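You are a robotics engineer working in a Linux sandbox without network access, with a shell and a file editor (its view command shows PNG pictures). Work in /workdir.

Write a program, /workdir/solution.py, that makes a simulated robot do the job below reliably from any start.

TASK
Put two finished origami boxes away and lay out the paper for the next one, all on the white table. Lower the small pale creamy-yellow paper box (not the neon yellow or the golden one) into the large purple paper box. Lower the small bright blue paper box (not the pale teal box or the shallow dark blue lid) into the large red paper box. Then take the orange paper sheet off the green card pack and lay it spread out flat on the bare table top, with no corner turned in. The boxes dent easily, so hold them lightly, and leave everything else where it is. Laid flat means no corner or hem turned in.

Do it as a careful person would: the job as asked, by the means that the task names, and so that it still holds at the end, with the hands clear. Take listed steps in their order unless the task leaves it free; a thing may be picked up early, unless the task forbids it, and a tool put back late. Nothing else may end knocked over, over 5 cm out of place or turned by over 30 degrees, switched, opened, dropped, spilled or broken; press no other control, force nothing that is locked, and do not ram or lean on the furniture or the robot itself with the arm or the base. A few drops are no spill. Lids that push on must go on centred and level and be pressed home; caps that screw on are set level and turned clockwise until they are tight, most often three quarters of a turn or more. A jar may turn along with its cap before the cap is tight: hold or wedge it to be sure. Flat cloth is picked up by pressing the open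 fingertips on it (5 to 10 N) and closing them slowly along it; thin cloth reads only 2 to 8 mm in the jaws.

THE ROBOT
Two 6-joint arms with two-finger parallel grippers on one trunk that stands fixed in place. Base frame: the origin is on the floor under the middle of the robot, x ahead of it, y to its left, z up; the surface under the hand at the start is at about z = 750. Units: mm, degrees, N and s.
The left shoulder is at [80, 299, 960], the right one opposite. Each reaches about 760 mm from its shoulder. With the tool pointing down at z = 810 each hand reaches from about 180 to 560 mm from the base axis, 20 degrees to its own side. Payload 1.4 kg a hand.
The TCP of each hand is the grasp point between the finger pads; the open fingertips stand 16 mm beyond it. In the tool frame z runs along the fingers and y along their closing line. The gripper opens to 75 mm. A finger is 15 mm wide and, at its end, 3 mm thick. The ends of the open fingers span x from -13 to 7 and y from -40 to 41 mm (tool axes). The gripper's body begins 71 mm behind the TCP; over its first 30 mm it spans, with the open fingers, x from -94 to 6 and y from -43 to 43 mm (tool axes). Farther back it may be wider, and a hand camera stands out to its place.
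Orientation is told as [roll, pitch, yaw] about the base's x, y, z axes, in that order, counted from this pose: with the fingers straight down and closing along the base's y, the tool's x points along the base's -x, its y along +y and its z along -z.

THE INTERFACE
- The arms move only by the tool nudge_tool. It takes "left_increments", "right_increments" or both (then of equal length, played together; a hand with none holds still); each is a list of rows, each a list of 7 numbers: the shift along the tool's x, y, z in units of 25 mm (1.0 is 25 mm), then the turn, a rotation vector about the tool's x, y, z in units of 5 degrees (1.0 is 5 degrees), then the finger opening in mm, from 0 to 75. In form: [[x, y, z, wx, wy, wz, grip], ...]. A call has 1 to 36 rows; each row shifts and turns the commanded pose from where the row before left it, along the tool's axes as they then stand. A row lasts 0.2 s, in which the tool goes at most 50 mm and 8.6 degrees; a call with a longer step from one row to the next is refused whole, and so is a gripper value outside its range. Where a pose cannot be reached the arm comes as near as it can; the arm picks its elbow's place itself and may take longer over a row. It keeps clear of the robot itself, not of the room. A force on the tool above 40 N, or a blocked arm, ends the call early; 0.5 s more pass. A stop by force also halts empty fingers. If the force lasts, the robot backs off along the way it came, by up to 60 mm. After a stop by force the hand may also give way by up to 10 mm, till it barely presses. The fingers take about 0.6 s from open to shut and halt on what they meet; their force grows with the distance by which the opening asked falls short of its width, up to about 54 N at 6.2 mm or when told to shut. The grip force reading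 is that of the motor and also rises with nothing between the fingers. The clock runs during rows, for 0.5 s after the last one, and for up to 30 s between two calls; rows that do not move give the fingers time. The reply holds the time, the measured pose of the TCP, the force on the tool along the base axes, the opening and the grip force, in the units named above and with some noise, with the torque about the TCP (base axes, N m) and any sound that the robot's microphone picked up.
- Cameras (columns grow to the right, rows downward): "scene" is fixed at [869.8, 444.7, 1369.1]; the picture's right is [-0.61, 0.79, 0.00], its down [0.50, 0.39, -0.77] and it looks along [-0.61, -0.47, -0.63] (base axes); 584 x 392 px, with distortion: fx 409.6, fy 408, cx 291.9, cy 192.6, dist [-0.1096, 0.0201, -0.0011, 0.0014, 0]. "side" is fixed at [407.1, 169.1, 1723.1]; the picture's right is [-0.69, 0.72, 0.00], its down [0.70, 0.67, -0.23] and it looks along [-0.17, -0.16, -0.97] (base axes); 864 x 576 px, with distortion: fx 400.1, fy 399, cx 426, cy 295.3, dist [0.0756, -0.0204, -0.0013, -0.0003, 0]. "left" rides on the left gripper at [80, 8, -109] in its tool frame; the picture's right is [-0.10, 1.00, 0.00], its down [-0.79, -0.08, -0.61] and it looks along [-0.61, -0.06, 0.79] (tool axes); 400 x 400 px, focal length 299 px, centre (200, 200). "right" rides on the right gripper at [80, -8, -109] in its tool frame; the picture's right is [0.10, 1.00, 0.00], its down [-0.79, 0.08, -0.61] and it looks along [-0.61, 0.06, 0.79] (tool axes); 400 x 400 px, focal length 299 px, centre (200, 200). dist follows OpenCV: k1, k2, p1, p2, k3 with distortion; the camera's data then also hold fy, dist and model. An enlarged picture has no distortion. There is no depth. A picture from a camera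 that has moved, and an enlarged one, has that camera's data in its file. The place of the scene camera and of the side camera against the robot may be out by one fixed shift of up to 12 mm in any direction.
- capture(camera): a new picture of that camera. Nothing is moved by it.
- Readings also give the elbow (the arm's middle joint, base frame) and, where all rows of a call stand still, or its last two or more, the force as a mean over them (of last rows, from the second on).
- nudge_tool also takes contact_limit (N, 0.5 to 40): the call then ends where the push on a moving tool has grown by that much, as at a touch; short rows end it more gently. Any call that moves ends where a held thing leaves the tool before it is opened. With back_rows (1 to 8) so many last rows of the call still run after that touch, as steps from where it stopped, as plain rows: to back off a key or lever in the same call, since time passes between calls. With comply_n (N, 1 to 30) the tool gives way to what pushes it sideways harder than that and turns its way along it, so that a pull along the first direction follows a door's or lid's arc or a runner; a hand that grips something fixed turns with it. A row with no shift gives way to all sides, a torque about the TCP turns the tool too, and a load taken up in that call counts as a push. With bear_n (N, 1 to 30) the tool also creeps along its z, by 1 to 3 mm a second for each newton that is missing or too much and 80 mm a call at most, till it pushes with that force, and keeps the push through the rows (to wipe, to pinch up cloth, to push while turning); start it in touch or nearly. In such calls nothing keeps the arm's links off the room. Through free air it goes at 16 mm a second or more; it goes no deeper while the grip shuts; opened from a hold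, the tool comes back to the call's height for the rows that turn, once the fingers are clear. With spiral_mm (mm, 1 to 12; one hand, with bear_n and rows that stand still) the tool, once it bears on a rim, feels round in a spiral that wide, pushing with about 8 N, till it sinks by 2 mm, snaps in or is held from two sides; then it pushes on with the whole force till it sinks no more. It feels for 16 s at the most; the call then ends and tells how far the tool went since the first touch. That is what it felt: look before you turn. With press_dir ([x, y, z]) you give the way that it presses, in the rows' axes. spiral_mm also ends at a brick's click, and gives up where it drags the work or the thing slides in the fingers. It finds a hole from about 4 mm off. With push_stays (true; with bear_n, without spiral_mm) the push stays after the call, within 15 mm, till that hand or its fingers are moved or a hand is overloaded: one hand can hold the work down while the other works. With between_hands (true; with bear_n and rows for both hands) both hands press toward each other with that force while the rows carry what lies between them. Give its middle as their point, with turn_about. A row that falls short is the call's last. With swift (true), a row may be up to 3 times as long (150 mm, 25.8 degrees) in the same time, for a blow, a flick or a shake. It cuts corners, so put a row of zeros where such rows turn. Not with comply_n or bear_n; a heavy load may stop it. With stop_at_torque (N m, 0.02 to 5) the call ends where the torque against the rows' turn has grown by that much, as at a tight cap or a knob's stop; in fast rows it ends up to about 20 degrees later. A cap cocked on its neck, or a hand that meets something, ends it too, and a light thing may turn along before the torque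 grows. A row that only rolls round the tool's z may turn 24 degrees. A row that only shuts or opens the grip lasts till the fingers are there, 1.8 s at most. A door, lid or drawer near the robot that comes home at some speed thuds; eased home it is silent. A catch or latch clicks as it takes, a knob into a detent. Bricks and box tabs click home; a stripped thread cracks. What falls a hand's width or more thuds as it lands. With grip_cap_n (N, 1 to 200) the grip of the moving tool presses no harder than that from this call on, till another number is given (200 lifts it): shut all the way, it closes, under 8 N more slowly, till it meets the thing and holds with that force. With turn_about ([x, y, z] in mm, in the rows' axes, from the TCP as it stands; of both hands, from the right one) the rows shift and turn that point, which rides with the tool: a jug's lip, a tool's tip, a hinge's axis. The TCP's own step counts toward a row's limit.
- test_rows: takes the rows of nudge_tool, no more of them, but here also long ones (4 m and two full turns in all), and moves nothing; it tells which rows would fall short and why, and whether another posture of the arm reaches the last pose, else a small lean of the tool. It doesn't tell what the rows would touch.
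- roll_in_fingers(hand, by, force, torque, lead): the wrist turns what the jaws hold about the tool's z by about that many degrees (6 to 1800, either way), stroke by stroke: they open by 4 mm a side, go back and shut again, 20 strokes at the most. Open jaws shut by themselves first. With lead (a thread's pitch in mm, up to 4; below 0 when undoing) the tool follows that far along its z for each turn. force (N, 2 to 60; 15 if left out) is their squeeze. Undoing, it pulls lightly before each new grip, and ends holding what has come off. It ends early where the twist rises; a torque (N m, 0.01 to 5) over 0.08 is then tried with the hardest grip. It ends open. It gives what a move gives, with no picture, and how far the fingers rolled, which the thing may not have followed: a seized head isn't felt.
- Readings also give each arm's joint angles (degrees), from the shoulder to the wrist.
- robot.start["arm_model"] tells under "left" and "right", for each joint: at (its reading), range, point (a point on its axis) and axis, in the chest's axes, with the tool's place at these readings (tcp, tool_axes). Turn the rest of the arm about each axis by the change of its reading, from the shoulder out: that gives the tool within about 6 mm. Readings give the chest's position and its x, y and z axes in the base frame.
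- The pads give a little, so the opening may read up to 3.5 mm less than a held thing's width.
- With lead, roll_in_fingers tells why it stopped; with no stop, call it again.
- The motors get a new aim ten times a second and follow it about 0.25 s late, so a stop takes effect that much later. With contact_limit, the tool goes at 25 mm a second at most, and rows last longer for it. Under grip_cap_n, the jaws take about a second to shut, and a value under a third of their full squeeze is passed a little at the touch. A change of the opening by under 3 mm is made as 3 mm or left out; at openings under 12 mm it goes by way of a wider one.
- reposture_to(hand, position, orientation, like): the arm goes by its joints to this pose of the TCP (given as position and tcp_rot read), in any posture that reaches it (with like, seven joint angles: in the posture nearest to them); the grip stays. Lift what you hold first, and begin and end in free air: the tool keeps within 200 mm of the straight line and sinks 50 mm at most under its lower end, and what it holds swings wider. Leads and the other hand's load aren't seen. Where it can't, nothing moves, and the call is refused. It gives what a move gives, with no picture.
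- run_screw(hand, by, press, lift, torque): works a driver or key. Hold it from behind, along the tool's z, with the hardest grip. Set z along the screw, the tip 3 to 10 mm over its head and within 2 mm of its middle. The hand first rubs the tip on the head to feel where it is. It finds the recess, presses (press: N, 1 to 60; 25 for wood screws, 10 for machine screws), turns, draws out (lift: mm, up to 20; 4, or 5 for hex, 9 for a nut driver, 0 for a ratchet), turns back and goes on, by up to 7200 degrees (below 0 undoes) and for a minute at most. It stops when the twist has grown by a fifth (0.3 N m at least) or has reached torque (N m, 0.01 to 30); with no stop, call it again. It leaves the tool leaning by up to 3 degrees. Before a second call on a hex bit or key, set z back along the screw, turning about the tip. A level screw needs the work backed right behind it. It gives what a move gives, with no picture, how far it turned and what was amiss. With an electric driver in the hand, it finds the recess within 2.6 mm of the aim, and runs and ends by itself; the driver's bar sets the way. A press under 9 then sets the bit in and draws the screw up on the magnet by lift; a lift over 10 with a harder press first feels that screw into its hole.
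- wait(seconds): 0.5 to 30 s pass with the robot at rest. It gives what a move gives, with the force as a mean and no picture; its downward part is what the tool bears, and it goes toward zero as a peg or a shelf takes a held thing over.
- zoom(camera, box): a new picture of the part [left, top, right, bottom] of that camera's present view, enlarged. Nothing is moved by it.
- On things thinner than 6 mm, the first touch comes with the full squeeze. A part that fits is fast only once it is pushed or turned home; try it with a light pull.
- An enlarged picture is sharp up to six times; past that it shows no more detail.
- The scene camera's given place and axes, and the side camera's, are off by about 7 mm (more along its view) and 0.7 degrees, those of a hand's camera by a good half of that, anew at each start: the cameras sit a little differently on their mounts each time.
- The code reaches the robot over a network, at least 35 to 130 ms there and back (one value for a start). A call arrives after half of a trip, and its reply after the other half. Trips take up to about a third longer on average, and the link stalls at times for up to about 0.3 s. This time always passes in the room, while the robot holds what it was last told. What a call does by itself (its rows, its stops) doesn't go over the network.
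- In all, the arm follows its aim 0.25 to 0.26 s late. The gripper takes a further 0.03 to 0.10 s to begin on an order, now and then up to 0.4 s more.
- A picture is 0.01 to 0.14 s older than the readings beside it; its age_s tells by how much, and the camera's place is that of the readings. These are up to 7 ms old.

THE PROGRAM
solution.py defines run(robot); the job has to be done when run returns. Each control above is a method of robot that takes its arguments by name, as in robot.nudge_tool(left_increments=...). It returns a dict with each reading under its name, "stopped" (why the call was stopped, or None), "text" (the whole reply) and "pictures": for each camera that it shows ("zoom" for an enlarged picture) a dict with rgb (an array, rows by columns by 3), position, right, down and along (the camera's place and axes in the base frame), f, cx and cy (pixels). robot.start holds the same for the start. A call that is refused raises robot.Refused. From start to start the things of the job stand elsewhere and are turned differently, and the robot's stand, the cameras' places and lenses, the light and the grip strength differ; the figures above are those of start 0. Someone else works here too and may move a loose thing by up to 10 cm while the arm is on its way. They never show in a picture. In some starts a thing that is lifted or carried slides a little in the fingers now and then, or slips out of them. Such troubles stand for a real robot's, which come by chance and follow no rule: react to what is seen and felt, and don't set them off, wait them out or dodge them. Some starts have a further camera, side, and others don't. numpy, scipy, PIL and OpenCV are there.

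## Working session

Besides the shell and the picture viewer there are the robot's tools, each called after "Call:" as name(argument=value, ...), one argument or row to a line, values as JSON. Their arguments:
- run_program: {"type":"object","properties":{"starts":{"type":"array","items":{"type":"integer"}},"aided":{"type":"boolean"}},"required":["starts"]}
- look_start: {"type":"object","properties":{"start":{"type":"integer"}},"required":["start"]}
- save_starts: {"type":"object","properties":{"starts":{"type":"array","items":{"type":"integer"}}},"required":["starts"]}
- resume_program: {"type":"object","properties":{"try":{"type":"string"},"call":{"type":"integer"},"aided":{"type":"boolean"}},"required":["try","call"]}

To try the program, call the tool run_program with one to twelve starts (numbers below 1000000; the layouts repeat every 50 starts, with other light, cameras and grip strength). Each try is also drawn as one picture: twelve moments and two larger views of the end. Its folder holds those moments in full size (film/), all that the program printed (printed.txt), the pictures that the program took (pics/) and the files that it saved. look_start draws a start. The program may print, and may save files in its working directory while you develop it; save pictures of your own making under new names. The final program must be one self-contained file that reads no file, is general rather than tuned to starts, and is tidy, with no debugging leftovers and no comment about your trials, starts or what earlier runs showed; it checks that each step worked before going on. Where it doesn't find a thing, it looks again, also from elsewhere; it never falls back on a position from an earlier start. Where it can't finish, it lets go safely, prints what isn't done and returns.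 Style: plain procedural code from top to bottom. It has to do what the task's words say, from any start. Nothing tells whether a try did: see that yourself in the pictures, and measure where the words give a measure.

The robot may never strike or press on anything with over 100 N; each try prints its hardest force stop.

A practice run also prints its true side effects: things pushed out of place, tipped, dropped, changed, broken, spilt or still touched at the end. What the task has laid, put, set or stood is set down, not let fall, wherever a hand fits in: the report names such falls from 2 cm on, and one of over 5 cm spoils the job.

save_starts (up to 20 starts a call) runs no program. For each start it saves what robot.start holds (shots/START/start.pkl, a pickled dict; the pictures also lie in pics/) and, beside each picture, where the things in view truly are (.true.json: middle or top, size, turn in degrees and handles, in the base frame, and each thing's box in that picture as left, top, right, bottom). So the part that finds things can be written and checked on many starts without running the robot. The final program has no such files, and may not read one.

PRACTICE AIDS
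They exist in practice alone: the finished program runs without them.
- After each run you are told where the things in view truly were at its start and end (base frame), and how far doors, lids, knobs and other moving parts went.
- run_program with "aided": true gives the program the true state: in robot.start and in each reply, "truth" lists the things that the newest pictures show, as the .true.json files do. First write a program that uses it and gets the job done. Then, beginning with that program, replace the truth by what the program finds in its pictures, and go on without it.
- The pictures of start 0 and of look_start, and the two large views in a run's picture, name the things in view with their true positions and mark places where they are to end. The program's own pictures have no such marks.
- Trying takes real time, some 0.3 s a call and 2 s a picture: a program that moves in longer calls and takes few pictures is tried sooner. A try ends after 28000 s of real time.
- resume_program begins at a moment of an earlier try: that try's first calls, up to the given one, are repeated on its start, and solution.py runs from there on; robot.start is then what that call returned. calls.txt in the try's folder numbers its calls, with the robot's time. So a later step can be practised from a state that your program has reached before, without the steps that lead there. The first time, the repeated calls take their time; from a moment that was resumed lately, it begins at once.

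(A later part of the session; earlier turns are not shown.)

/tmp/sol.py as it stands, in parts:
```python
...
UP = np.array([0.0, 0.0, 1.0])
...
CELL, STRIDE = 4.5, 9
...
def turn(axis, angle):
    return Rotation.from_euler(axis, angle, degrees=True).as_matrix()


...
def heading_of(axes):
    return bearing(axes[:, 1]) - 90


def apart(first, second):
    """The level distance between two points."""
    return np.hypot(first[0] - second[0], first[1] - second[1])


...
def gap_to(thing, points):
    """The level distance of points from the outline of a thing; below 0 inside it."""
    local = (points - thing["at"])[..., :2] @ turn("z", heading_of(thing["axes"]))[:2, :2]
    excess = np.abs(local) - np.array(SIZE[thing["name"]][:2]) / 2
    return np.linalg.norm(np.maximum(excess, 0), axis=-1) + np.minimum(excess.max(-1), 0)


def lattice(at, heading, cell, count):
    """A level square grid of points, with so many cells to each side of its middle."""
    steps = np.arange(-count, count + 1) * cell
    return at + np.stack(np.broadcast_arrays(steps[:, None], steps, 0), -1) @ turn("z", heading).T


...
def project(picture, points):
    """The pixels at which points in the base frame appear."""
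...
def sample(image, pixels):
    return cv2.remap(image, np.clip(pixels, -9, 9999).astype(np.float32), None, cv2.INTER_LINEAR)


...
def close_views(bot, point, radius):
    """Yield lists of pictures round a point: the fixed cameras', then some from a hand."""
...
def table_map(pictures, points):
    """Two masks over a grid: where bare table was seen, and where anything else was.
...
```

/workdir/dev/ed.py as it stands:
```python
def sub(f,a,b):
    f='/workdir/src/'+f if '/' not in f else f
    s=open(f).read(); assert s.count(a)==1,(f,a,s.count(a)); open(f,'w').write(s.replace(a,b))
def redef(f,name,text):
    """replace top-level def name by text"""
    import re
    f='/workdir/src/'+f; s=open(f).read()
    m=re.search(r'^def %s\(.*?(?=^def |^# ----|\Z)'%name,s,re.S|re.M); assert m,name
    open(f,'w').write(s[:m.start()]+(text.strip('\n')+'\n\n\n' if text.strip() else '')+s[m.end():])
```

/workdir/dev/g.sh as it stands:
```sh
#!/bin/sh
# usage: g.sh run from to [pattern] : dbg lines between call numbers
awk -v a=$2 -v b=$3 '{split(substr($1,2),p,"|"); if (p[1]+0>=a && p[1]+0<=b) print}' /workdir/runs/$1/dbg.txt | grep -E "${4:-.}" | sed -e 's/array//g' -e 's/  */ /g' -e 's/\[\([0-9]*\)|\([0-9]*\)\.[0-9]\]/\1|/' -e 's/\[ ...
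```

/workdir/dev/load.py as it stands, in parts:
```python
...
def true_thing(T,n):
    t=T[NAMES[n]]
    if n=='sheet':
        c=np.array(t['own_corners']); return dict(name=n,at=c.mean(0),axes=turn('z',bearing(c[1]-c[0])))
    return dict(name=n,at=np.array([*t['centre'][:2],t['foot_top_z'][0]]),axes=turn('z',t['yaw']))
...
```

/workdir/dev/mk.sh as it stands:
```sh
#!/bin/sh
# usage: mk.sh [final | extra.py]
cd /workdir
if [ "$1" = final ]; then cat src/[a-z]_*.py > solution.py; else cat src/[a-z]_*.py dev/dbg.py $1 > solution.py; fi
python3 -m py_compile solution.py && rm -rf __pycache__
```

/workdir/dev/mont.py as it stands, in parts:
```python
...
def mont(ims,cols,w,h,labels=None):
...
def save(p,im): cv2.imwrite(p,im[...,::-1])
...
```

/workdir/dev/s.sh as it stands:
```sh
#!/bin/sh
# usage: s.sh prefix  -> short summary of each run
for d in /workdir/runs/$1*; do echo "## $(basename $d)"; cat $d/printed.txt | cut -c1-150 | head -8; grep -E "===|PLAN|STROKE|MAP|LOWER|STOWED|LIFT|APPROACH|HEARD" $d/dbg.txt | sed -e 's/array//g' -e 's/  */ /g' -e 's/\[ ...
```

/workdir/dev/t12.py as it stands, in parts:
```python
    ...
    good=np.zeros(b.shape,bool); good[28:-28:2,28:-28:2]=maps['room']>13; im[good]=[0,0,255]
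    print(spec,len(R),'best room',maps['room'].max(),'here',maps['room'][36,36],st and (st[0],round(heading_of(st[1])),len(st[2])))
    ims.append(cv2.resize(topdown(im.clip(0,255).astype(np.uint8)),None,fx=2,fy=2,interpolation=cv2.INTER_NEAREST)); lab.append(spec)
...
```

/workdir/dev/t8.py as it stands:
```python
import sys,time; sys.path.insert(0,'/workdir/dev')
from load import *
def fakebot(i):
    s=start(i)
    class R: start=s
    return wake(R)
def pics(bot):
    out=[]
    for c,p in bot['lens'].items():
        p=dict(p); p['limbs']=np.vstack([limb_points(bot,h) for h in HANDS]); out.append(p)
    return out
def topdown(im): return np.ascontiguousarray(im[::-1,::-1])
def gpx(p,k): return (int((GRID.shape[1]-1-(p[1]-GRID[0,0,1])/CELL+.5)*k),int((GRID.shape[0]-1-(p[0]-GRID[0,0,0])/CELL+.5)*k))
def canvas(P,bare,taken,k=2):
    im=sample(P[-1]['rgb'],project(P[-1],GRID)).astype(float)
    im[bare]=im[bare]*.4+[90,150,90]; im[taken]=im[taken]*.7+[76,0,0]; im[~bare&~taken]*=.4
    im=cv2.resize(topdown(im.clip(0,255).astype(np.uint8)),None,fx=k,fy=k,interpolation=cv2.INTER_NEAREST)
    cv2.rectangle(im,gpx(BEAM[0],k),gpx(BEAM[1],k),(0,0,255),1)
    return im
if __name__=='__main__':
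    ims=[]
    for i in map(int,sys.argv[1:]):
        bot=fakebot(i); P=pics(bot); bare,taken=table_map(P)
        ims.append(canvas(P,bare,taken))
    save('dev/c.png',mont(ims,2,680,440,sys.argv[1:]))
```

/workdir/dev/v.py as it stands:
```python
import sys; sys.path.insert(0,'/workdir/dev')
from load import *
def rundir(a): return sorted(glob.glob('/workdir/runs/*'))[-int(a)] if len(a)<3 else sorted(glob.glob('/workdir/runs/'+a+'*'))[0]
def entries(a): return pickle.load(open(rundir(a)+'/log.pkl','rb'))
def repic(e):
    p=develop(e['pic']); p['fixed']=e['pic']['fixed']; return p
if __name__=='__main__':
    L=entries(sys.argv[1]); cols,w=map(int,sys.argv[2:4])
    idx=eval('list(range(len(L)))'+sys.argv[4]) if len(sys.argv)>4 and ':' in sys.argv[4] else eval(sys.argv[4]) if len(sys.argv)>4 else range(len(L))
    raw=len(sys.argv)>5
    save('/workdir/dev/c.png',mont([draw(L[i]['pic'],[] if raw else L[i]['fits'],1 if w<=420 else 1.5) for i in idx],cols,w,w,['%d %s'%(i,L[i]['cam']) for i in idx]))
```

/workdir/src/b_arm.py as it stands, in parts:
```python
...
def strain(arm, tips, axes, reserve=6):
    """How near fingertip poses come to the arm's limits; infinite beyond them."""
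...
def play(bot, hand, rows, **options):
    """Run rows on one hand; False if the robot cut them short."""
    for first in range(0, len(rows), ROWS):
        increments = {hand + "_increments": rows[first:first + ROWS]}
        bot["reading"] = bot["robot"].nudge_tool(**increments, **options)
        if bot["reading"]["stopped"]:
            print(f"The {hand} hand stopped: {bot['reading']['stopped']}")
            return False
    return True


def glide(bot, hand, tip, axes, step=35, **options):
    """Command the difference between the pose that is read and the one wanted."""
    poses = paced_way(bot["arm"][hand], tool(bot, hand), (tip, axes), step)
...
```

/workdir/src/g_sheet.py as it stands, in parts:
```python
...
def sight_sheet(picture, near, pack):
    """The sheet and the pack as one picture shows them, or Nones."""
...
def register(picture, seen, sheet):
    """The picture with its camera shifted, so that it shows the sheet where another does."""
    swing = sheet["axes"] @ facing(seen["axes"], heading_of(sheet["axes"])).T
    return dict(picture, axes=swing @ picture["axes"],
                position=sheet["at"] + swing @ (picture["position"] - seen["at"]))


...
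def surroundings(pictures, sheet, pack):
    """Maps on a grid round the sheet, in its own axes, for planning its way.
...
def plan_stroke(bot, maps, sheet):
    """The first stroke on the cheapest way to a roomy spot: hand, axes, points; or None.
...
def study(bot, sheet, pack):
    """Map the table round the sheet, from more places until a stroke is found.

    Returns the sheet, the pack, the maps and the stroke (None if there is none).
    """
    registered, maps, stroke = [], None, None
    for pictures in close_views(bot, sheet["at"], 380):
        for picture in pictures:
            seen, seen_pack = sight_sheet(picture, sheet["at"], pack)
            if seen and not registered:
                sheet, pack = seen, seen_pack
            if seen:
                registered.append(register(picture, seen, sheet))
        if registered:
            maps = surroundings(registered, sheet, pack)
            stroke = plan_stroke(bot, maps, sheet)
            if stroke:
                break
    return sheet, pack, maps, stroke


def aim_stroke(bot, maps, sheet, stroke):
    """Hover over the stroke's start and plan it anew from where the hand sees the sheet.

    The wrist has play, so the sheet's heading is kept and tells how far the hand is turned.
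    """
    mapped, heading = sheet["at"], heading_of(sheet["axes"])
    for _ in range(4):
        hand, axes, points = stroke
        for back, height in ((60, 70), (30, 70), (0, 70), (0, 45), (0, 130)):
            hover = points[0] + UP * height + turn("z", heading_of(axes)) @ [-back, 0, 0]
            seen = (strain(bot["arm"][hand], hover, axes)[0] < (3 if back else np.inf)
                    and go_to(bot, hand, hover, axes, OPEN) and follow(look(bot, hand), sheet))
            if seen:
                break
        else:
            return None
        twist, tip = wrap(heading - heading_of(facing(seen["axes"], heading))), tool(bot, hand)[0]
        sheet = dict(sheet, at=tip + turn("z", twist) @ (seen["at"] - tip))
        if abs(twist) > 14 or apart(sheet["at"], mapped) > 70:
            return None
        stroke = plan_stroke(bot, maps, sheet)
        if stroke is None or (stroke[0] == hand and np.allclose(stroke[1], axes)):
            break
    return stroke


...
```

Call:
run_program(
  starts=[211,236,213,220,221,222,224,225],
  aided=true,
)

```text
start 211: the program ran to its end; ended at 239 s after 156 calls; force stops 0; side effects: none; picture: runs/029_start211/film.png
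truly, at the start (base frame, mm): pale yellow paper box middle [554.0, -297.0, 788.0], turned -110.0 degrees; purple large paper box middle [395.0, -115.0, 768.0], turned 154.0 degrees; blue paper box middle [530.0, -271.0, 763.0], turned -109.0 degrees; red large paper box middle [218.0, -150.0, 768.0], turned -41.0 degrees; orange paper sheet middle [163.0, -346.0, 763.0], its own corners [[155.0, -241.0, 763.0], [57.0, -354.0, 763.0], [170.0, -452.0, 763.0], [269.0, -339.0, 763.0]], 100% lying open; white craft table top [311.0, -382.0, 750.0], turned -135.0 degrees; sealed card pack middle [163.0, -346.0, 756.0], turned -135.0 degrees; pale green paper sheet middle [367.0, -438.0, 751.0], its own corners [[372.0, -332.0, 752.0], [262.0, -434.0, 754.0], [363.0, -544.0, 750.0], [473.0, -443.0, 750.0]], 100% lying open; pale teal paper box middle [511.0, -494.0, 788.0], turned -93.0 degrees; green paper box middle [478.0, -524.0, 763.0], turned -166.0 degrees; golden yellow paper box middle [405.0, -592.0, 763.0], turned -180.0 degrees; hot pink paper box middle [536.0, -452.0, 763.0], turned -152.0 degrees; neon yellow paper box middle [571.0, -342.0, 763.0], turned -107.0 degrees; bone folder middle [159.0, -661.0, 753.0], turned -51.0 degrees; coat button middle [594.0, -155.0, 752.0], turned -106.0 degrees; coat button middle [619.0, -95.0, 752.0], turned -69.0 degrees
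truly, at the end (base frame, mm): pale yellow paper box middle [390.0, -119.0, 764.0], turned -115.0 degrees; purple large paper box middle [391.0, -115.0, 768.0], turned 153.0 degrees; blue paper box middle [216.0, -152.0, 764.0], turned -42.0 degrees; red large paper box middle [219.0, -150.0, 768.0], turned -41.0 degrees; orange paper sheet middle [218.0, -545.0, 750.0], its own corners [[212.0, -439.0, 750.0], [112.0, -551.0, 750.0], [223.0, -651.0, 750.0], [324.0, -539.0, 750.0]], 100% lying open; white craft table top [311.0, -382.0, 750.0], turned -135.0 degrees; sealed card pack middle [163.0, -346.0, 756.0], turned -135.0 degrees; pale green paper sheet middle [367.0, -438.0, 751.0], its own corners [[372.0, -332.0, 752.0], [262.0, -434.0, 754.0], [363.0, -544.0, 750.0], [473.0, -443.0, 750.0]], 100% lying open; golden yellow paper box middle [405.0, -592.0, 763.0], turned -180.0 degrees; bone folder middle [159.0, -661.0, 753.0], turned -51.0 degrees; pale teal paper box middle [511.0, -494.0, 788.0], turned -93.0 degrees; green paper box middle [478.0, -524.0, 763.0], turned -166.0 degrees; hot pink paper box middle [536.0, -452.0, 763.0], turned -152.0 degrees; neon yellow paper box middle [570.0, -343.0, 763.0], turned -107.0 degrees

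start 236: the program ran to its end; ended at 160 s after 102 calls; force stops 0; side effects: none; picture: runs/029_start236/film.png
truly, at the start (base frame, mm): pale yellow paper box middle [624.0, -226.0, 788.0], turned -110.0 degrees; purple large paper box middle [463.0, -153.0, 768.0], turned -146.0 degrees; blue paper box middle [600.0, -200.0, 763.0], turned -109.0 degrees; red large paper box middle [346.0, -39.0, 768.0], turned -44.0 degrees; orange paper sheet middle [233.0, -276.0, 763.0], its own corners [[226.0, -170.0, 763.0], [128.0, -283.0, 763.0], [241.0, -382.0, 763.0], [339.0, -268.0, 763.0]], 100% lying open; white craft table top [382.0, -311.0, 750.0], turned -135.0 degrees; sealed card pack middle [233.0, -276.0, 756.0], turned -135.0 degrees; pale green paper sheet middle [438.0, -367.0, 751.0], its own corners [[443.0, -261.0, 752.0], [332.0, -363.0, 754.0], [433.0, -473.0, 750.0], [544.0, -372.0, 750.0]], 100% lying open; bone folder middle [230.0, -590.0, 753.0], turned -51.0 degrees; golden yellow paper box middle [476.0, -521.0, 763.0], turned -180.0 degrees; pale teal paper box middle [582.0, -423.0, 788.0], turned -93.0 degrees; green paper box middle [549.0, -453.0, 763.0], turned -166.0 degrees; hot pink paper box middle [606.0, -381.0, 763.0], turned -152.0 degrees; neon yellow paper box middle [642.0, -271.0, 763.0], turned -107.0 degrees
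truly, at the end (base frame, mm): pale yellow paper box middle [458.0, -154.0, 764.0], turned -54.0 degrees; purple large paper box middle [464.0, -158.0, 768.0], turned -143.0 degrees; blue paper box middle [343.0, -40.0, 764.0], turned -42.0 degrees; red large paper box middle [348.0, -45.0, 768.0], turned -40.0 degrees; orange paper sheet middle [233.0, -276.0, 763.0], its own corners [[226.0, -170.0, 763.0], [128.0, -283.0, 763.0], [241.0, -382.0, 763.0], [339.0, -268.0, 763.0]], 100% lying open; white craft table top [382.0, -311.0, 750.0], turned -135.0 degrees; bone folder middle [230.0, -590.0, 753.0], turned -51.0 degrees; sealed card pack middle [233.0, -276.0, 756.0], turned -135.0 degrees; pale green paper sheet middle [438.0, -367.0, 751.0], its own corners [[443.0, -261.0, 752.0], [332.0, -363.0, 754.0], [433.0, -473.0, 750.0], [544.0, -372.0, 750.0]], 100% lying open; golden yellow paper box middle [476.0, -521.0, 763.0], turned -180.0 degrees; rubber stamp middle [318.0, -742.0, 789.0], turned -125.0 degrees; green paper box middle [549.0, -453.0, 763.0], turned -166.0 degrees; pale teal paper box middle [582.0, -423.0, 788.0], turned -93.0 degrees
No way was found to slide the sheet to a bare spot.
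Not done: the orange sheet does not lie flat on the bare table.

start 213: the program ran to its end; ended at 230 s after 142 calls; force stops 0; side effects: none; picture: runs/029_start213/film.png
truly, at the start (base frame, mm): pale yellow paper box middle [589.0, -262.0, 788.0], turned -110.0 degrees; purple large paper box middle [472.0, 44.0, 768.0], turned 179.0 degrees; blue paper box middle [565.0, -235.0, 763.0], turned -109.0 degrees; red large paper box middle [339.0, -196.0, 768.0], turned 67.0 degrees; orange paper sheet middle [198.0, -311.0, 763.0], its own corners [[191.0, -205.0, 763.0], [92.0, -319.0, 763.0], [205.0, -417.0, 763.0], [304.0, -304.0, 763.0]], 100% lying open; white craft table top [347.0, -346.0, 750.0], turned -135.0 degrees; sealed card pack middle [198.0, -311.0, 756.0], turned -135.0 degrees; pale green paper sheet middle [403.0, -403.0, 751.0], its own corners [[407.0, -297.0, 752.0], [297.0, -398.0, 754.0], [398.0, -509.0, 750.0], [509.0, -407.0, 750.0]], 100% lying open; pale teal paper box middle [546.0, -458.0, 788.0], turned -93.0 degrees; golden yellow paper box middle [441.0, -557.0, 763.0], turned -180.0 degrees; green paper box middle [514.0, -488.0, 763.0], turned -166.0 degrees; hot pink paper box middle [571.0, -416.0, 763.0], turned -152.0 degrees; bone folder middle [195.0, -626.0, 753.0], turned -51.0 degrees; neon yellow paper box middle [606.0, -306.0, 763.0], turned -107.0 degrees; coat button middle [629.0, -120.0, 752.0], turned -106.0 degrees; coat button middle [654.0, -60.0, 752.0], turned -69.0 degrees
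truly, at the end (base frame, mm): pale yellow paper box middle [472.0, 45.0, 764.0], turned -91.0 degrees; purple large paper box middle [472.0, 42.0, 768.0], turned 179.0 degrees; blue paper box middle [337.0, -197.0, 764.0], turned -114.0 degrees; red large paper box middle [334.0, -195.0, 768.0], turned 67.0 degrees; orange paper sheet middle [243.0, -514.0, 750.0], its own corners [[225.0, -410.0, 750.0], [139.0, -532.0, 750.0], [261.0, -619.0, 750.0], [348.0, -497.0, 750.0]], 100% lying open; white craft table top [347.0, -346.0, 750.0], turned -135.0 degrees; sealed card pack middle [198.0, -311.0, 756.0], turned -135.0 degrees; pale green paper sheet middle [403.0, -403.0, 751.0], its own corners [[407.0, -297.0, 752.0], [297.0, -398.0, 754.0], [398.0, -509.0, 750.0], [509.0, -407.0, 750.0]], 100% lying open; bone folder middle [195.0, -626.0, 753.0], turned -51.0 degrees; golden yellow paper box middle [441.0, -557.0, 763.0], turned -180.0 degrees; green paper box middle [514.0, -488.0, 763.0], turned -166.0 degrees; pale teal paper box middle [546.0, -458.0, 788.0], turned -93.0 degrees; hot pink paper box middle [571.0, -416.0, 763.0], turned -152.0 degrees; rubber stamp middle [283.0, -778.0, 789.0], turned -125.0 degrees
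truly, parts that move: ink pad lid turns from 0 (shut) to 180 (open) degrees: 180 at the start, 180 to 180 on the way, 180 at the end

start 220: the program ran to its end; ended at 228 s after 145 calls; force stops 0; side effects: none; picture: runs/029_start220/film.png
truly, at the start (base frame, mm): pale yellow paper box middle [652.0, 231.0, 788.0], turned -65.0 degrees; purple large paper box middle [413.0, 338.0, 768.0], turned -137.0 degrees; blue paper box middle [616.0, 233.0, 763.0], turned -64.0 degrees; red large paper box middle [300.0, 162.0, 768.0], turned 84.0 degrees; orange paper sheet middle [410.0, -80.0, 763.0], its own corners [[330.0, -10.0, 763.0], [340.0, -160.0, 763.0], [490.0, -150.0, 763.0], [480.0, 0.0, 763.0]], 100% lying open; white craft table top [540.0, 0.0, 750.0], turned -90.0 degrees; sealed card pack middle [410.0, -80.0, 756.0], turned -90.0 degrees; coat button middle [580.0, 360.0, 752.0], turned -61.0 degrees; coat button middle [555.0, 420.0, 752.0], turned -24.0 degrees; pale green paper sheet middle [620.0, 0.0, 751.0], its own corners [[548.0, 78.0, 752.0], [542.0, -72.0, 754.0], [691.0, -78.0, 750.0], [698.0, 72.0, 750.0]], 100% lying open; coat button middle [540.0, 500.0, 752.0], turned -19.0 degrees; coat button middle [620.0, 410.0, 752.0], turned -77.0 degrees; coat button middle [590.0, 470.0, 752.0], turned -40.0 degrees
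truly, at the end (base frame, mm): pale yellow paper box middle [409.0, 337.0, 764.0], turned -49.0 degrees; purple large paper box middle [408.0, 340.0, 768.0], turned -140.0 degrees; blue paper box middle [293.0, 164.0, 764.0], turned 178.0 degrees; red large paper box middle [300.0, 162.0, 768.0], turned 84.0 degrees; orange paper sheet middle [388.0, -328.0, 750.0], its own corners [[301.0, -267.0, 750.0], [327.0, -415.0, 750.0], [475.0, -389.0, 750.0], [449.0, -242.0, 750.0]], 100% lying open; white craft table top [540.0, 0.0, 750.0], turned -90.0 degrees; coat button middle [540.0, 500.0, 752.0], turned -19.0 degrees; coat button middle [555.0, 420.0, 752.0], turned -24.0 degrees

start 221: the program ran to its end; ended at 222 s after 130 calls; force stops 0; side effects: none; picture: runs/029_start221/film.png
truly, at the start (base frame, mm): pale yellow paper box middle [602.0, 231.0, 788.0], turned -65.0 degrees; purple large paper box middle [349.0, 351.0, 768.0], turned -163.0 degrees; blue paper box middle [566.0, 233.0, 763.0], turned -64.0 degrees; red large paper box middle [427.0, 90.0, 768.0], turned -63.0 degrees; orange paper sheet middle [360.0, -80.0, 763.0], its own corners [[280.0, -10.0, 763.0], [290.0, -160.0, 763.0], [440.0, -150.0, 763.0], [430.0, 0.0, 763.0]], 100% lying open; white craft table top [490.0, 0.0, 750.0], turned -90.0 degrees; sealed card pack middle [360.0, -80.0, 756.0], turned -90.0 degrees; coat button middle [530.0, 360.0, 752.0], turned -61.0 degrees; coat button middle [505.0, 420.0, 752.0], turned -24.0 degrees; coat button middle [490.0, 500.0, 752.0], turned -19.0 degrees; coat button middle [570.0, 410.0, 752.0], turned -77.0 degrees; coat button middle [540.0, 470.0, 752.0], turned -40.0 degrees; coat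 button middle [610.0, 360.0, 752.0], turned -3.0 degrees; pale green paper sheet middle [570.0, 0.0, 751.0], its own corners [[498.0, 78.0, 752.0], [492.0, -72.0, 754.0], [641.0, -78.0, 750.0], [648.0, 72.0, 750.0]], 100% lying open; coat button middle [600.0, 465.0, 752.0], turned -56.0 degrees; eraser middle [530.0, 560.0, 756.0], turned -70.0 degrees
truly, at the end (base frame, mm): pale yellow paper box middle [350.0, 350.0, 764.0], turned -71.0 degrees; purple large paper box middle [349.0, 351.0, 768.0], turned -163.0 degrees; blue paper box middle [424.0, 91.0, 764.0], turned -58.0 degrees; red large paper box middle [425.0, 93.0, 768.0], turned -63.0 degrees; orange paper sheet middle [535.0, -190.0, 750.0], its own corners [[457.0, -117.0, 750.0], [463.0, -267.0, 750.0], [612.0, -262.0, 750.0], [607.0, -112.0, 750.0]], 100% lying open; white craft table top [490.0, 0.0, 750.0], turned -90.0 degrees; coat button middle [490.0, 500.0, 752.0], turned -19.0 degrees; coat button middle [505.0, 420.0, 752.0], turned -24.0 degrees; coat button middle [530.0, 360.0, 752.0], turned -61.0 degrees; coat button middle [540.0, 470.0, 752.0], turned -40.0 degrees; eraser middle [530.0, 560.0, 756.0], turned -70.0 degrees; coat button middle [570.0, 410.0, 752.0], turned -77.0 degrees

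start 222: the program ran to its end; ended at 259 s after 172 calls; force stops 0; side effects: none; picture: runs/029_start222/film.png
truly, at the start (base frame, mm): pale yellow paper box middle [602.0, 231.0, 788.0], turned -65.0 degrees; purple large paper box middle [408.0, 562.0, 768.0], turned -53.0 degrees; blue paper box middle [566.0, 233.0, 763.0], turned -64.0 degrees; red large paper box middle [422.0, 237.0, 768.0], turned 31.0 degrees; orange paper sheet middle [360.0, -80.0, 763.0], its own corners [[280.0, -10.0, 763.0], [290.0, -160.0, 763.0], [440.0, -150.0, 763.0], [430.0, 0.0, 763.0]], 100% lying open; white craft table top [490.0, 0.0, 750.0], turned -90.0 degrees; sealed card pack middle [360.0, -80.0, 756.0], turned -90.0 degrees; coat button middle [505.0, 420.0, 752.0], turned -24.0 degrees; coat button middle [530.0, 360.0, 752.0], turned -61.0 degrees; pale green paper sheet middle [570.0, 0.0, 751.0], its own corners [[498.0, 78.0, 752.0], [492.0, -72.0, 754.0], [641.0, -78.0, 750.0], [648.0, 72.0, 750.0]], 100% lying open; coat button middle [490.0, 500.0, 752.0], turned -19.0 degrees; coat button middle [570.0, 410.0, 752.0], turned -77.0 degrees; coat button middle [540.0, 470.0, 752.0], turned -40.0 degrees; coat button middle [610.0, 360.0, 752.0], turned -3.0 degrees; coat button middle [600.0, 465.0, 752.0], turned -56.0 degrees; eraser middle [530.0, 560.0, 756.0], turned -70.0 degrees
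truly, at the end (base frame, mm): pale yellow paper box middle [408.0, 560.0, 764.0], turned -54.0 degrees; purple large paper box middle [407.0, 563.0, 768.0], turned -54.0 degrees; blue paper box middle [418.0, 243.0, 764.0], turned 31.0 degrees; red large paper box middle [422.0, 237.0, 768.0], turned 31.0 degrees; orange paper sheet middle [327.0, -309.0, 750.0], its own corners [[244.0, -242.0, 750.0], [260.0, -391.0, 750.0], [409.0, -375.0, 750.0], [393.0, -226.0, 750.0]], 100% lying open; white craft table top [490.0, 0.0, 750.0], turned -90.0 degrees; coat button middle [490.0, 500.0, 752.0], turned -19.0 degrees; coat button middle [505.0, 420.0, 752.0], turned -24.0 degrees; coat button middle [530.0, 360.0, 752.0], turned -61.0 degrees; coat button middle [540.0, 470.0, 752.0], turned -40.0 degrees; eraser middle [530.0, 560.0, 756.0], turned -70.0 degrees; coat button middle [570.0, 410.0, 752.0], turned -77.0 degrees

start 224: the program ran to its end; ended at 231 s after 148 calls; force stops 0; side effects: none; picture: runs/029_start224/film.png
truly, at the start (base frame, mm): pale yellow paper box middle [652.0, 231.0, 788.0], turned -65.0 degrees; purple large paper box middle [327.0, 143.0, 768.0], turned -93.0 degrees; blue paper box middle [616.0, 233.0, 763.0], turned -64.0 degrees; red large paper box middle [478.0, 182.0, 768.0], turned 38.0 degrees; orange paper sheet middle [410.0, -80.0, 763.0], its own corners [[330.0, -10.0, 763.0], [340.0, -160.0, 763.0], [490.0, -150.0, 763.0], [480.0, 0.0, 763.0]], 100% lying open; white craft table top [540.0, 0.0, 750.0], turned -90.0 degrees; sealed card pack middle [410.0, -80.0, 756.0], turned -90.0 degrees; coat button middle [580.0, 360.0, 752.0], turned -61.0 degrees; coat button middle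 [555.0, 420.0, 752.0], turned -24.0 degrees; coat button middle [540.0, 500.0, 752.0], turned -19.0 degrees; coat button middle [620.0, 410.0, 752.0], turned -77.0 degrees; coat button middle [590.0, 470.0, 752.0], turned -40.0 degrees; pale green paper sheet middle [620.0, 0.0, 751.0], its own corners [[548.0, 78.0, 752.0], [542.0, -72.0, 754.0], [691.0, -78.0, 750.0], [698.0, 72.0, 750.0]], 100% lying open; coat button middle [660.0, 360.0, 752.0], turned -3.0 degrees; neon yellow paper box middle [696.0, 212.0, 763.0], turned -62.0 degrees
truly, at the end (base frame, mm): pale yellow paper box middle [321.0, 145.0, 764.0], turned 177.0 degrees; purple large paper box middle [330.0, 145.0, 768.0], turned -95.0 degrees; blue paper box middle [472.0, 183.0, 764.0], turned -50.0 degrees; red large paper box middle [473.0, 185.0, 768.0], turned 36.0 degrees; orange paper sheet middle [370.0, -306.0, 750.0], its own corners [[285.0, -243.0, 750.0], [307.0, -391.0, 750.0], [455.0, -370.0, 750.0], [434.0, -221.0, 750.0]], 100% lying open; white craft table top [540.0, 0.0, 750.0], turned -90.0 degrees; coat button middle [540.0, 500.0, 752.0], turned -19.0 degrees; coat button middle [555.0, 420.0, 752.0], turned -24.0 degrees

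start 225: the program ran to its end; ended at 229 s after 141 calls; force stops 0; side effects: none; picture: runs/029_start225/film.png
truly, at the start (base frame, mm): pale yellow paper box middle [589.0, -262.0, 788.0], turned -110.0 degrees; purple large paper box middle [525.0, -91.0, 768.0], turned 96.0 degrees; blue paper box middle [565.0, -235.0, 763.0], turned -109.0 degrees; red large paper box middle [329.0, -61.0, 768.0], turned -125.0 degrees; orange paper sheet middle [198.0, -311.0, 763.0], its own corners [[191.0, -205.0, 763.0], [92.0, -319.0, 763.0], [205.0, -417.0, 763.0], [304.0, -304.0, 763.0]], 100% lying open; white craft table top [346.0, -346.0, 750.0], turned -135.0 degrees; sealed card pack middle [198.0, -311.0, 756.0], turned -135.0 degrees; pale green paper sheet middle [403.0, -403.0, 751.0], its own corners [[407.0, -297.0, 752.0], [297.0, -398.0, 754.0], [398.0, -509.0, 750.0], [509.0, -407.0, 750.0]], 100% lying open; golden yellow paper box middle [440.0, -557.0, 763.0], turned -180.0 degrees; pale teal paper box middle [546.0, -459.0, 788.0], turned -93.0 degrees; bone folder middle [194.0, -626.0, 753.0], turned -51.0 degrees; green paper box middle [514.0, -489.0, 763.0], turned -166.0 degrees; coat button middle [629.0, -120.0, 752.0], turned -106.0 degrees; hot pink paper box middle [571.0, -416.0, 763.0], turned -152.0 degrees; coat button middle [654.0, -60.0, 752.0], turned -69.0 degrees
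truly, at the end (base frame, mm): pale yellow paper box middle [521.0, -90.0, 764.0], turned -83.0 degrees; purple large paper box middle [524.0, -93.0, 768.0], turned 97.0 degrees; blue paper box middle [325.0, -65.0, 764.0], turned -125.0 degrees; red large paper box middle [326.0, -60.0, 768.0], turned -125.0 degrees; orange paper sheet middle [255.0, -507.0, 750.0], its own corners [[246.0, -401.0, 750.0], [149.0, -515.0, 750.0], [263.0, -612.0, 750.0], [361.0, -498.0, 750.0]], 100% lying open; white craft table top [346.0, -346.0, 750.0], turned -135.0 degrees; sealed card pack middle [198.0, -311.0, 756.0], turned -135.0 degrees; pale green paper sheet middle [403.0, -403.0, 751.0], its own corners [[407.0, -297.0, 752.0], [297.0, -398.0, 754.0], [398.0, -509.0, 750.0], [509.0, -407.0, 750.0]], 100% lying open; bone folder middle [194.0, -626.0, 753.0], turned -51.0 degrees; golden yellow paper box middle [440.0, -557.0, 763.0], turned -180.0 degrees; green paper box middle [514.0, -489.0, 763.0], turned -166.0 degrees; pale teal paper box middle [546.0, -459.0, 788.0], turned -93.0 degrees; rubber stamp middle [283.0, -778.0, 789.0], turned -125.0 degrees; hot pink paper box middle [571.0, -416.0, 763.0], turned -152.0 degrees
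truly, parts that move: ink pad lid turns from 0 (shut) to 180 (open) degrees: 180 at the start, 180 to 180 on the way, 180 at the end
The right hand stopped: stopped in row 26 (right hand): the arm was blocked (arm near the robot's body); the commanded pose is now the measured one
```

```bash
cd /workdir; sed -i 's/|HEARD"/|HEARD|STOPPED"/' dev/s.sh; sh dev/g.sh 029_start236 80 200 "sight|MAP|STROKE|move|REACH" 230 | sed -e 's/up \[[^]]*\]//g' -e 's/open 1.0//' -e 's/tilt 0 z.*//'; grep -n -B6 -A6 STOPPED runs/029_start225/dbg.txt | cut -c1-170; grep -h INSPECT runs/029*/dbg.txt | cut -c1-100; grep -h INSIDE runs/029*/dbg.txt | awk '{printf "%s ",$3}'
```

```text
81| move r [366.1 -56.6 757.9] err [-0.1 -0.6 -0.8] [0. 0. 0.2] 
84| move r [364.8 -57.8 805.3] err [0.8 1. 1.4] [0. 0.2 0.] 
86| move r [366.2 -57.3 860.] err [-0.2 -1. -2.8] [-0.1 0.1 0.] 
87| move r [260. -440. 1040.] err [-0.4 1.9 2.7] [-0.7 -0.6 0.1] 
95| sight #33 scene sheet [229.9 -273.6 762.5] yaw -41  m 0.94 s 0.97 TRUE [233.0, -276.0, 763.0] top 763.0  yaw -41 | pack [232.7 -273.6 750.] yaw -44  m 0.68 s 0.21 TRUE [233.0, -276.0] yaw -45 t
95| sight #33 side sheet [235.3 -277.1 762.5] yaw -41  m 0.98 s 0.86 TRUE [233.0, -276.0, 763.0] top 763.0  yaw -41 | pack [235.6 -276.9 750.] yaw -45  m 0.74 s 0.14 TRUE [233.0, -276.0] yaw -45 til
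95| MAP room -75.0 best 1.5
95| STROKE None
97| move l [138.1 -119.7 958.3] err [0. -1. 2.8] [-0. -0.4 -0.7] 
98| sight #34 left sheet [234.8 -267.4 762.6] yaw -38  m 0.97 s 0.74 TRUE [233.0, -276.0, 763.0] top 763.0  yaw -41 | pack [234.6 -266.6 750.] yaw -42  m 0.60 s 0.11 TRUE [233.0, -276.0] yaw -45 tilt 0
98| MAP room -75.0 best 1.5
98| STROKE None
99| move l [343.9 -90. 915.] err [-2.9 -3.1 0.4] [0.1 0.2 0.7] 
100| sight #35 left sheet [232.6 -279. 762.7] yaw -36  m 0.95 s 0.98 TRUE [233.0, -276.0, 763.0] top 763.0  yaw -41 | pack [237.7 -276.2 750.] yaw -40  m 0.66 s 0.26 TRUE [233.0, -276.0] yaw -45 tilt 
100| MAP room -75.0 best 1.5
100| STROKE None
102| move l [260. 440. 1040.] err [1.8 -0.7 -0.4] [-0.2 0.1 0.7] 
105-[100|150.7]     move r [ 260. -440. 1040.] err [ 0.  -0.7  0.8] [ 0.1  0.2 -0.7] 
106-[102|150.7] find sheet [ 168.6 -419.4  763.5] yaw -37 up [ 0.2 -0.5] m 0.88 s 0.92 TRUE [190.0, -427.0, 760.0] top 764.0 open 1.0 yaw -41
107-[104|150.7] sight #38 scene sheet [ 155.3 -424.4  754.2] yaw -41 up [ 5.4 -3.9] m 0.95 s 0.93 TRUE [190.0, -427.0, 760.0] top 764.0 open 1.0 yaw -41 | pack [ 170.2 -3
108-[104|150.7] sight #38 side None | None
109-[104|150.7] MAP room -70.5 best 28.5
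110-[104|150.7] STROKE ('right', -135, 0, array([ 159.8, -487.9,  754.2]), array([ 222.9, -566.3,  754.2]), 12)
111:[105|160.4]     move r [ 202.3 -445.4  824.2] err [ 7.1 -1.2 16.7] [-0.8 -0.9 -6.8] STOPPED stopped in row 26 (right hand): the arm was blocked (arm near the robot's 
112-[106|160.4] REACH right hand out of reach, approached as far as the arm can row 2 (row 2: the arm would meet the robot's body; short by 14.0 mm and 2.0 degrees)
113-[107|161.4] REACH right hand out of reach, approached as far as the arm can row 1 (row 1: the arm would meet the robot's body; short by 4.0 mm and 1.0 degrees)
114-[108|162.1] REACH right hand out of reach, approached as far as the arm can row 1 (row 1: the arm would meet the robot's body; short by 6.0 mm and 1.0 degrees)
115-[109|162.9] REACH right hand out of reach, approached as far as the arm can row 1 (row 1: the arm would meet the robot's body; short by 5.0 mm and 1.0 degrees)
116-[109|163.7]     move r [ 181.1 -466.6  824.2] err [26.4 16.7 16.8] [-1.  -0.5 -5.8] 
117-[110|163.7]   follow #39 sheet [ 198.9 -421.4  757.9] yaw -43 up [ 2.  -7.9] m 0.91 s 0.62 TRUE [190.0, -427.0, 760.0] top 764.0 open 1.0 yaw -41
[156|237.8] === INSPECT (np.True_, np.True_) TRUE [218.0, -545.0, 750.0] top 750.0 open 1.0 yaw -42
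[142|228.3] === INSPECT (np.True_, np.True_) TRUE [243.0, -514.0, 750.0] top 750.0 open 1.0 yaw -35
[120|182.6] === INSPECT (False, np.True_) TRUE [383.0, -223.0, 758.0] top 771.0 open 1.0 yaw 10
[145|226.9] === INSPECT (np.True_, np.True_) TRUE [388.0, -328.0, 750.0] top 750.0 open 1.0 yaw 10
[130|220.4] === INSPECT (np.True_, np.True_) TRUE [535.0, -190.0, 750.0] top 750.0 open 1.0 yaw 2
[172|257.7] === INSPECT (np.True_, np.True_) TRUE [327.0, -309.0, 750.0] top 750.0 open 1.0 yaw 6
[148|229.5] === INSPECT (np.True_, np.True_) TRUE [370.0, -306.0, 750.0] top 750.0 open 1.0 yaw 8
[141|227.7] === INSPECT (np.True_, np.True_) TRUE [255.0, -507.0, 750.0] top 750.0 open 1.0 yaw -40
0.034 0.019 0.048 0.006 0.042 0.010 0.033 0.004 0.055 0.007 0.046 0.004 0.059 0.024 0.053 0.013 0.056 0.015 0.035 0.004 0.025 0.026 0.031 0.025 0.045 0.022 0.045 0.017 0.049 0.023 0.048 0.016 
```

```bash
cd /workdir && cat > dev/m2.py <<'EOF'
# usage: m2.py run '[entry ids]' : whole planning map from these pictures
import sys; sys.path.insert(0,'/workdir/dev')
from v import *
from t8 import fakebot,topdown
L=entries(sys.argv[1]); ids=eval(sys.argv[2]); pack=None; R=[]
for i in ids:
    p=repic(L[i]); near=true_thing(L[i]['truth'],'sheet')['at'] if L[i]['truth'] else [f for f in L[i]['fits'] if f['name']=='sheet'][0]['at']
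    s,k=sight_sheet(p,near,pack)
    if s and not R: sheet,pack=s,k
    if s: R.append(register(p,s,sheet))
maps=surroundings(R,sheet,pack)
pts=lattice(sheet['at']*[1,1,0]+UP*750,heading_of(sheet['axes']),CELL,100)
fine=lattice(sheet['at']*[1,1,0]+UP*750,heading_of(sheet['axes']),CELL/2,200)
ims=[sample(r['rgb'],project(r,fine)) for r in R[:2]]
b,t=table_map(R,pts); im=np.zeros((*b.shape,3),np.uint8); im[b]=(200,255,200); im[t]=(255,0,0)
im[gap_to(sheet,pts)<5]=(255,160,0); im[gap_to(pack,pts)<0]//=2
rm=np.zeros(b.shape); rm[28:-28:2,28:-28:2]=maps['room']; im[rm>=13]=(0,0,255)
ims.append(cv2.resize(im,None,fx=2,fy=2,interpolation=cv2.INTER_NEAREST))
save('dev/c.png',mont(ims,3,402,402,['']*3))
print('best room',maps['room'].max()); st=plan_stroke(fakebot(int(rundir(sys.argv[1]).split('start')[1])%50),maps,sheet); print(st and (st[0],heading_of(st[1]),st[2][0],st[2][-1]))
EOF
grep -E "sight" runs/029_start236/dbg.txt | cut -c1-40; python3 - <<'EOF'
import pickle
L=pickle.load(open('/workdir/runs/029_start236/log.pkl','rb')); print([(i,e['cam']) for i,e in enumerate(L)][-8:])
EOF
```

```text
[95|119.2] sight #33 scene sheet [ 229.9
[95|119.2] sight #33 side sheet [ 235.3 
[98|138.5] sight #34 left sheet [ 234.8 
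[100|143.4] sight #35 left sheet [ 232.6
[(28, 'scene'), (29, 'side'), (30, 'scene'), (31, 'side'), (32, 'scene'), (33, 'side'), (34, 'left'), (35, 'left')]
```

```bash
cd /workdir && python3 dev/m2.py 029_start236 '[32,33,34,35]'
```

```text
best room 1.5
None
```

View /workdir/dev/c.png

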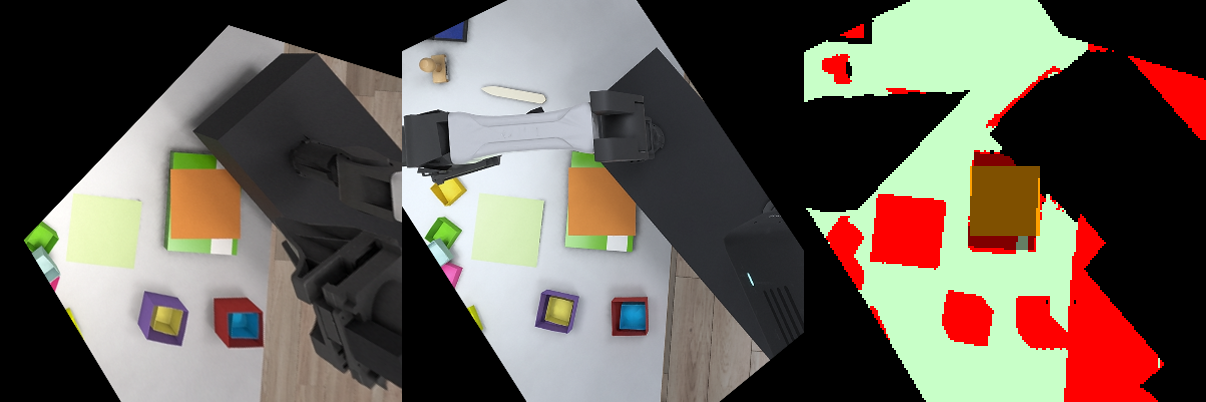

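```bash
cd /workdir && cat > /tmp/e3.py <<'EOF'
import sys; sys.path.insert(0,'/workdir/dev')
from ed import *
G='g_sheet.py'
sub(G,'''    registered, maps, stroke = [], None, None
    for pictures in close_views(bot, sheet["at"], 380):
''','''    registered, maps, stroke = [], None, None
    around = [sheet["at"] + 130 * turn("z", angle)[:, 0] for angle in range(0, 360, 60)]
    places = [sheet["at"]] + sorted(around, key=lambda place: -apart(place, (0, 0)))
    for pictures in itertools.chain(*(close_views(bot, place, 380) for place in places)):
''')
sub(G,'''            seen = (strain(bot["arm"][hand], hover, axes)[0] < (3 if back else np.inf)
                    and go_to''','''            widened = hover + np.outer((-20, 20), axes[:, 1])
            seen = (strain(bot["arm"][hand], widened, axes).max() < (3 if back else np.inf)
                    and go_to''')
sub('b_arm.py','''        bot["reading"] = bot["robot"].nudge_tool(**increments, **options)
        if bot["reading"]["stopped"]:
            print(f"The {hand} hand stopped: {bot['reading']['stopped']}")
            return False
''','''        try:
            bot["reading"] = bot["robot"].nudge_tool(**increments, **options)
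            trouble = bot["reading"]["stopped"]
        except bot["robot"].Refused as refusal:
            trouble = f"refused ({refusal})"
        if trouble:
            print(f"The {hand} hand: {trouble}")
            return False
''')
EOF
python3 /tmp/e3.py && sh dev/mk.sh; python3 - <<'EOF'
import json,glob,numpy as np
for c in ('scene','side'):
    P=np.array([json.load(open(f'/workdir/shots/{i}/pics/000_{c}.json'))['position'] for i in range(60)])
    print(c,P.min(0),P.max(0)); print(P[[0,50,1,51,2,52]].round())
EOF
```

```text
scene [ 333.4 -883.1 1319.2] [1704.1  970.9 1830.7]
[[ 870.  445. 1369.]
 [ 767. -659. 1747.]
 [ 860. -457. 1319.]
 [ 930. -257. 1434.]
 [ 858. -401. 1338.]
 [ 668. -421. 1488.]]
side [  56.5 -400.4 1662.8] [ 592.7  586.5 2205.9]
[[ 407.  169. 1723.]
 [ 454.   73. 1727.]
 [ 500.  330. 1670.]
 [ 587. -303. 1999.]
 [ 459.  -11. 1719.]
 [ 479.   89. 1716.]]
```

Call:
save_starts(
  starts=[500001,612342,733303,845554,999905,123456,234567,345678,456789,567890],
)

```text
shots/500001: start.pkl, pics/000_scene.true.json, pics/000_right.true.json, pics/000_left.true.json, pics/000_side.true.json
shots/612342: start.pkl, pics/000_scene.true.json, pics/000_right.true.json, pics/000_left.true.json, pics/000_side.true.json
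shots/733303: start.pkl, pics/000_scene.true.json, pics/000_right.true.json, pics/000_left.true.json, pics/000_side.true.json
shots/845554: start.pkl, pics/000_scene.true.json, pics/000_right.true.json, pics/000_left.true.json, pics/000_side.true.json
shots/999905: start.pkl, pics/000_scene.true.json, pics/000_right.true.json, pics/000_left.true.json, pics/000_side.true.json
shots/123456: start.pkl, pics/000_scene.true.json, pics/000_right.true.json, pics/000_left.true.json, pics/000_side.true.json
shots/234567: start.pkl, pics/000_scene.true.json, pics/000_right.true.json, pics/000_left.true.json, pics/000_side.true.json
shots/345678: start.pkl, pics/000_scene.true.json, pics/000_right.true.json, pics/000_left.true.json, pics/000_side.true.json
shots/456789: start.pkl, pics/000_scene.true.json, pics/000_right.true.json, pics/000_left.true.json, pics/000_side.true.json
shots/567890: start.pkl, pics/000_scene.true.json, pics/000_right.true.json, pics/000_left.true.json, pics/000_side.true.json
```

```bash
cd /workdir && cat > dev/ev.py <<'EOF'
# usage: ev.py prefix : slides in the fingers and things that moved between looks
import sys,glob,re,numpy as np
for d in sorted(glob.glob('/workdir/runs/'+sys.argv[1]+'*')):
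    try: lines=open(d+'/dbg.txt').read().split('\n')
    except Exception: continue
    out=[]; last=None; pos={}
    for l in lines:
        if 'PLAN' in l: last=None
        m=re.search(r'hold #\d+ tip in box \[(.*?)\] pitch (\S+)',l)
        if m:
            v=np.array(m[1].split()+[m[2]],float)
            if last is not None and (np.abs(v-last)>(4,4,4,6)).any(): out.append('slide@%s %s'%(l[1:].split('|')[0],(v-last).round()))
            last=v
        if 'hold None' in l: out.append('NONE@'+l[1:].split('|')[0])
        m=re.search(r'(?:follow #\d+|find) (pale yellow|blue|purple|red) .*TRUE \[(.*?)\]',l)
        if m:
            v=np.array(m[2].split(','),float)
            if m[1] in pos and np.linalg.norm(v-pos[m[1]])>8: out.append('moved %s@%s %s'%(m[1],l[1:].split('|')[0],v-pos[m[1]]))
            pos[m[1]]=v
    print(d.split('/')[-1],'; '.join(out))
EOF
python3 dev/ev.py 02
```

```text
020_start1 
021_start1 
022_start102 
022_start107 
022_start109 
022_start119 moved pale yellow@47 [-220.  153.]; moved purple@113 [-9.  1.]; moved red@172 [-8. -3.]
023_start104 
023_start105 moved pale yellow@41 [-209.  115.]; NONE@84; moved pale yellow@94 [239. 198.]
023_start109 moved pale yellow@52 [-88. 248.]; moved purple@107 [ 40. 160.]
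023_start111 
023_start142 moved pale yellow@46 [-174.   82.]; moved purple@93 [-8.  5.]
023_start146 moved pale yellow@37 [-95. 217.]; moved pale yellow@101 [108. 247.]; slide@125 [-10.   1.   2.  -3.]; moved purple@154 [-124. -152.]
024_start105 
025_start142 
026_start142 
027_start142 
028_start159 
028_start161 
028_start192 moved pale yellow@38 [-217.   80.]; moved purple@78 [-11.   5.]
028_start196 moved pale yellow@45 [-91. 172.]
029_start211 
029_start213 
029_start220 
029_start221 
029_start222 
029_start224 
029_start225 
029_start236 
```

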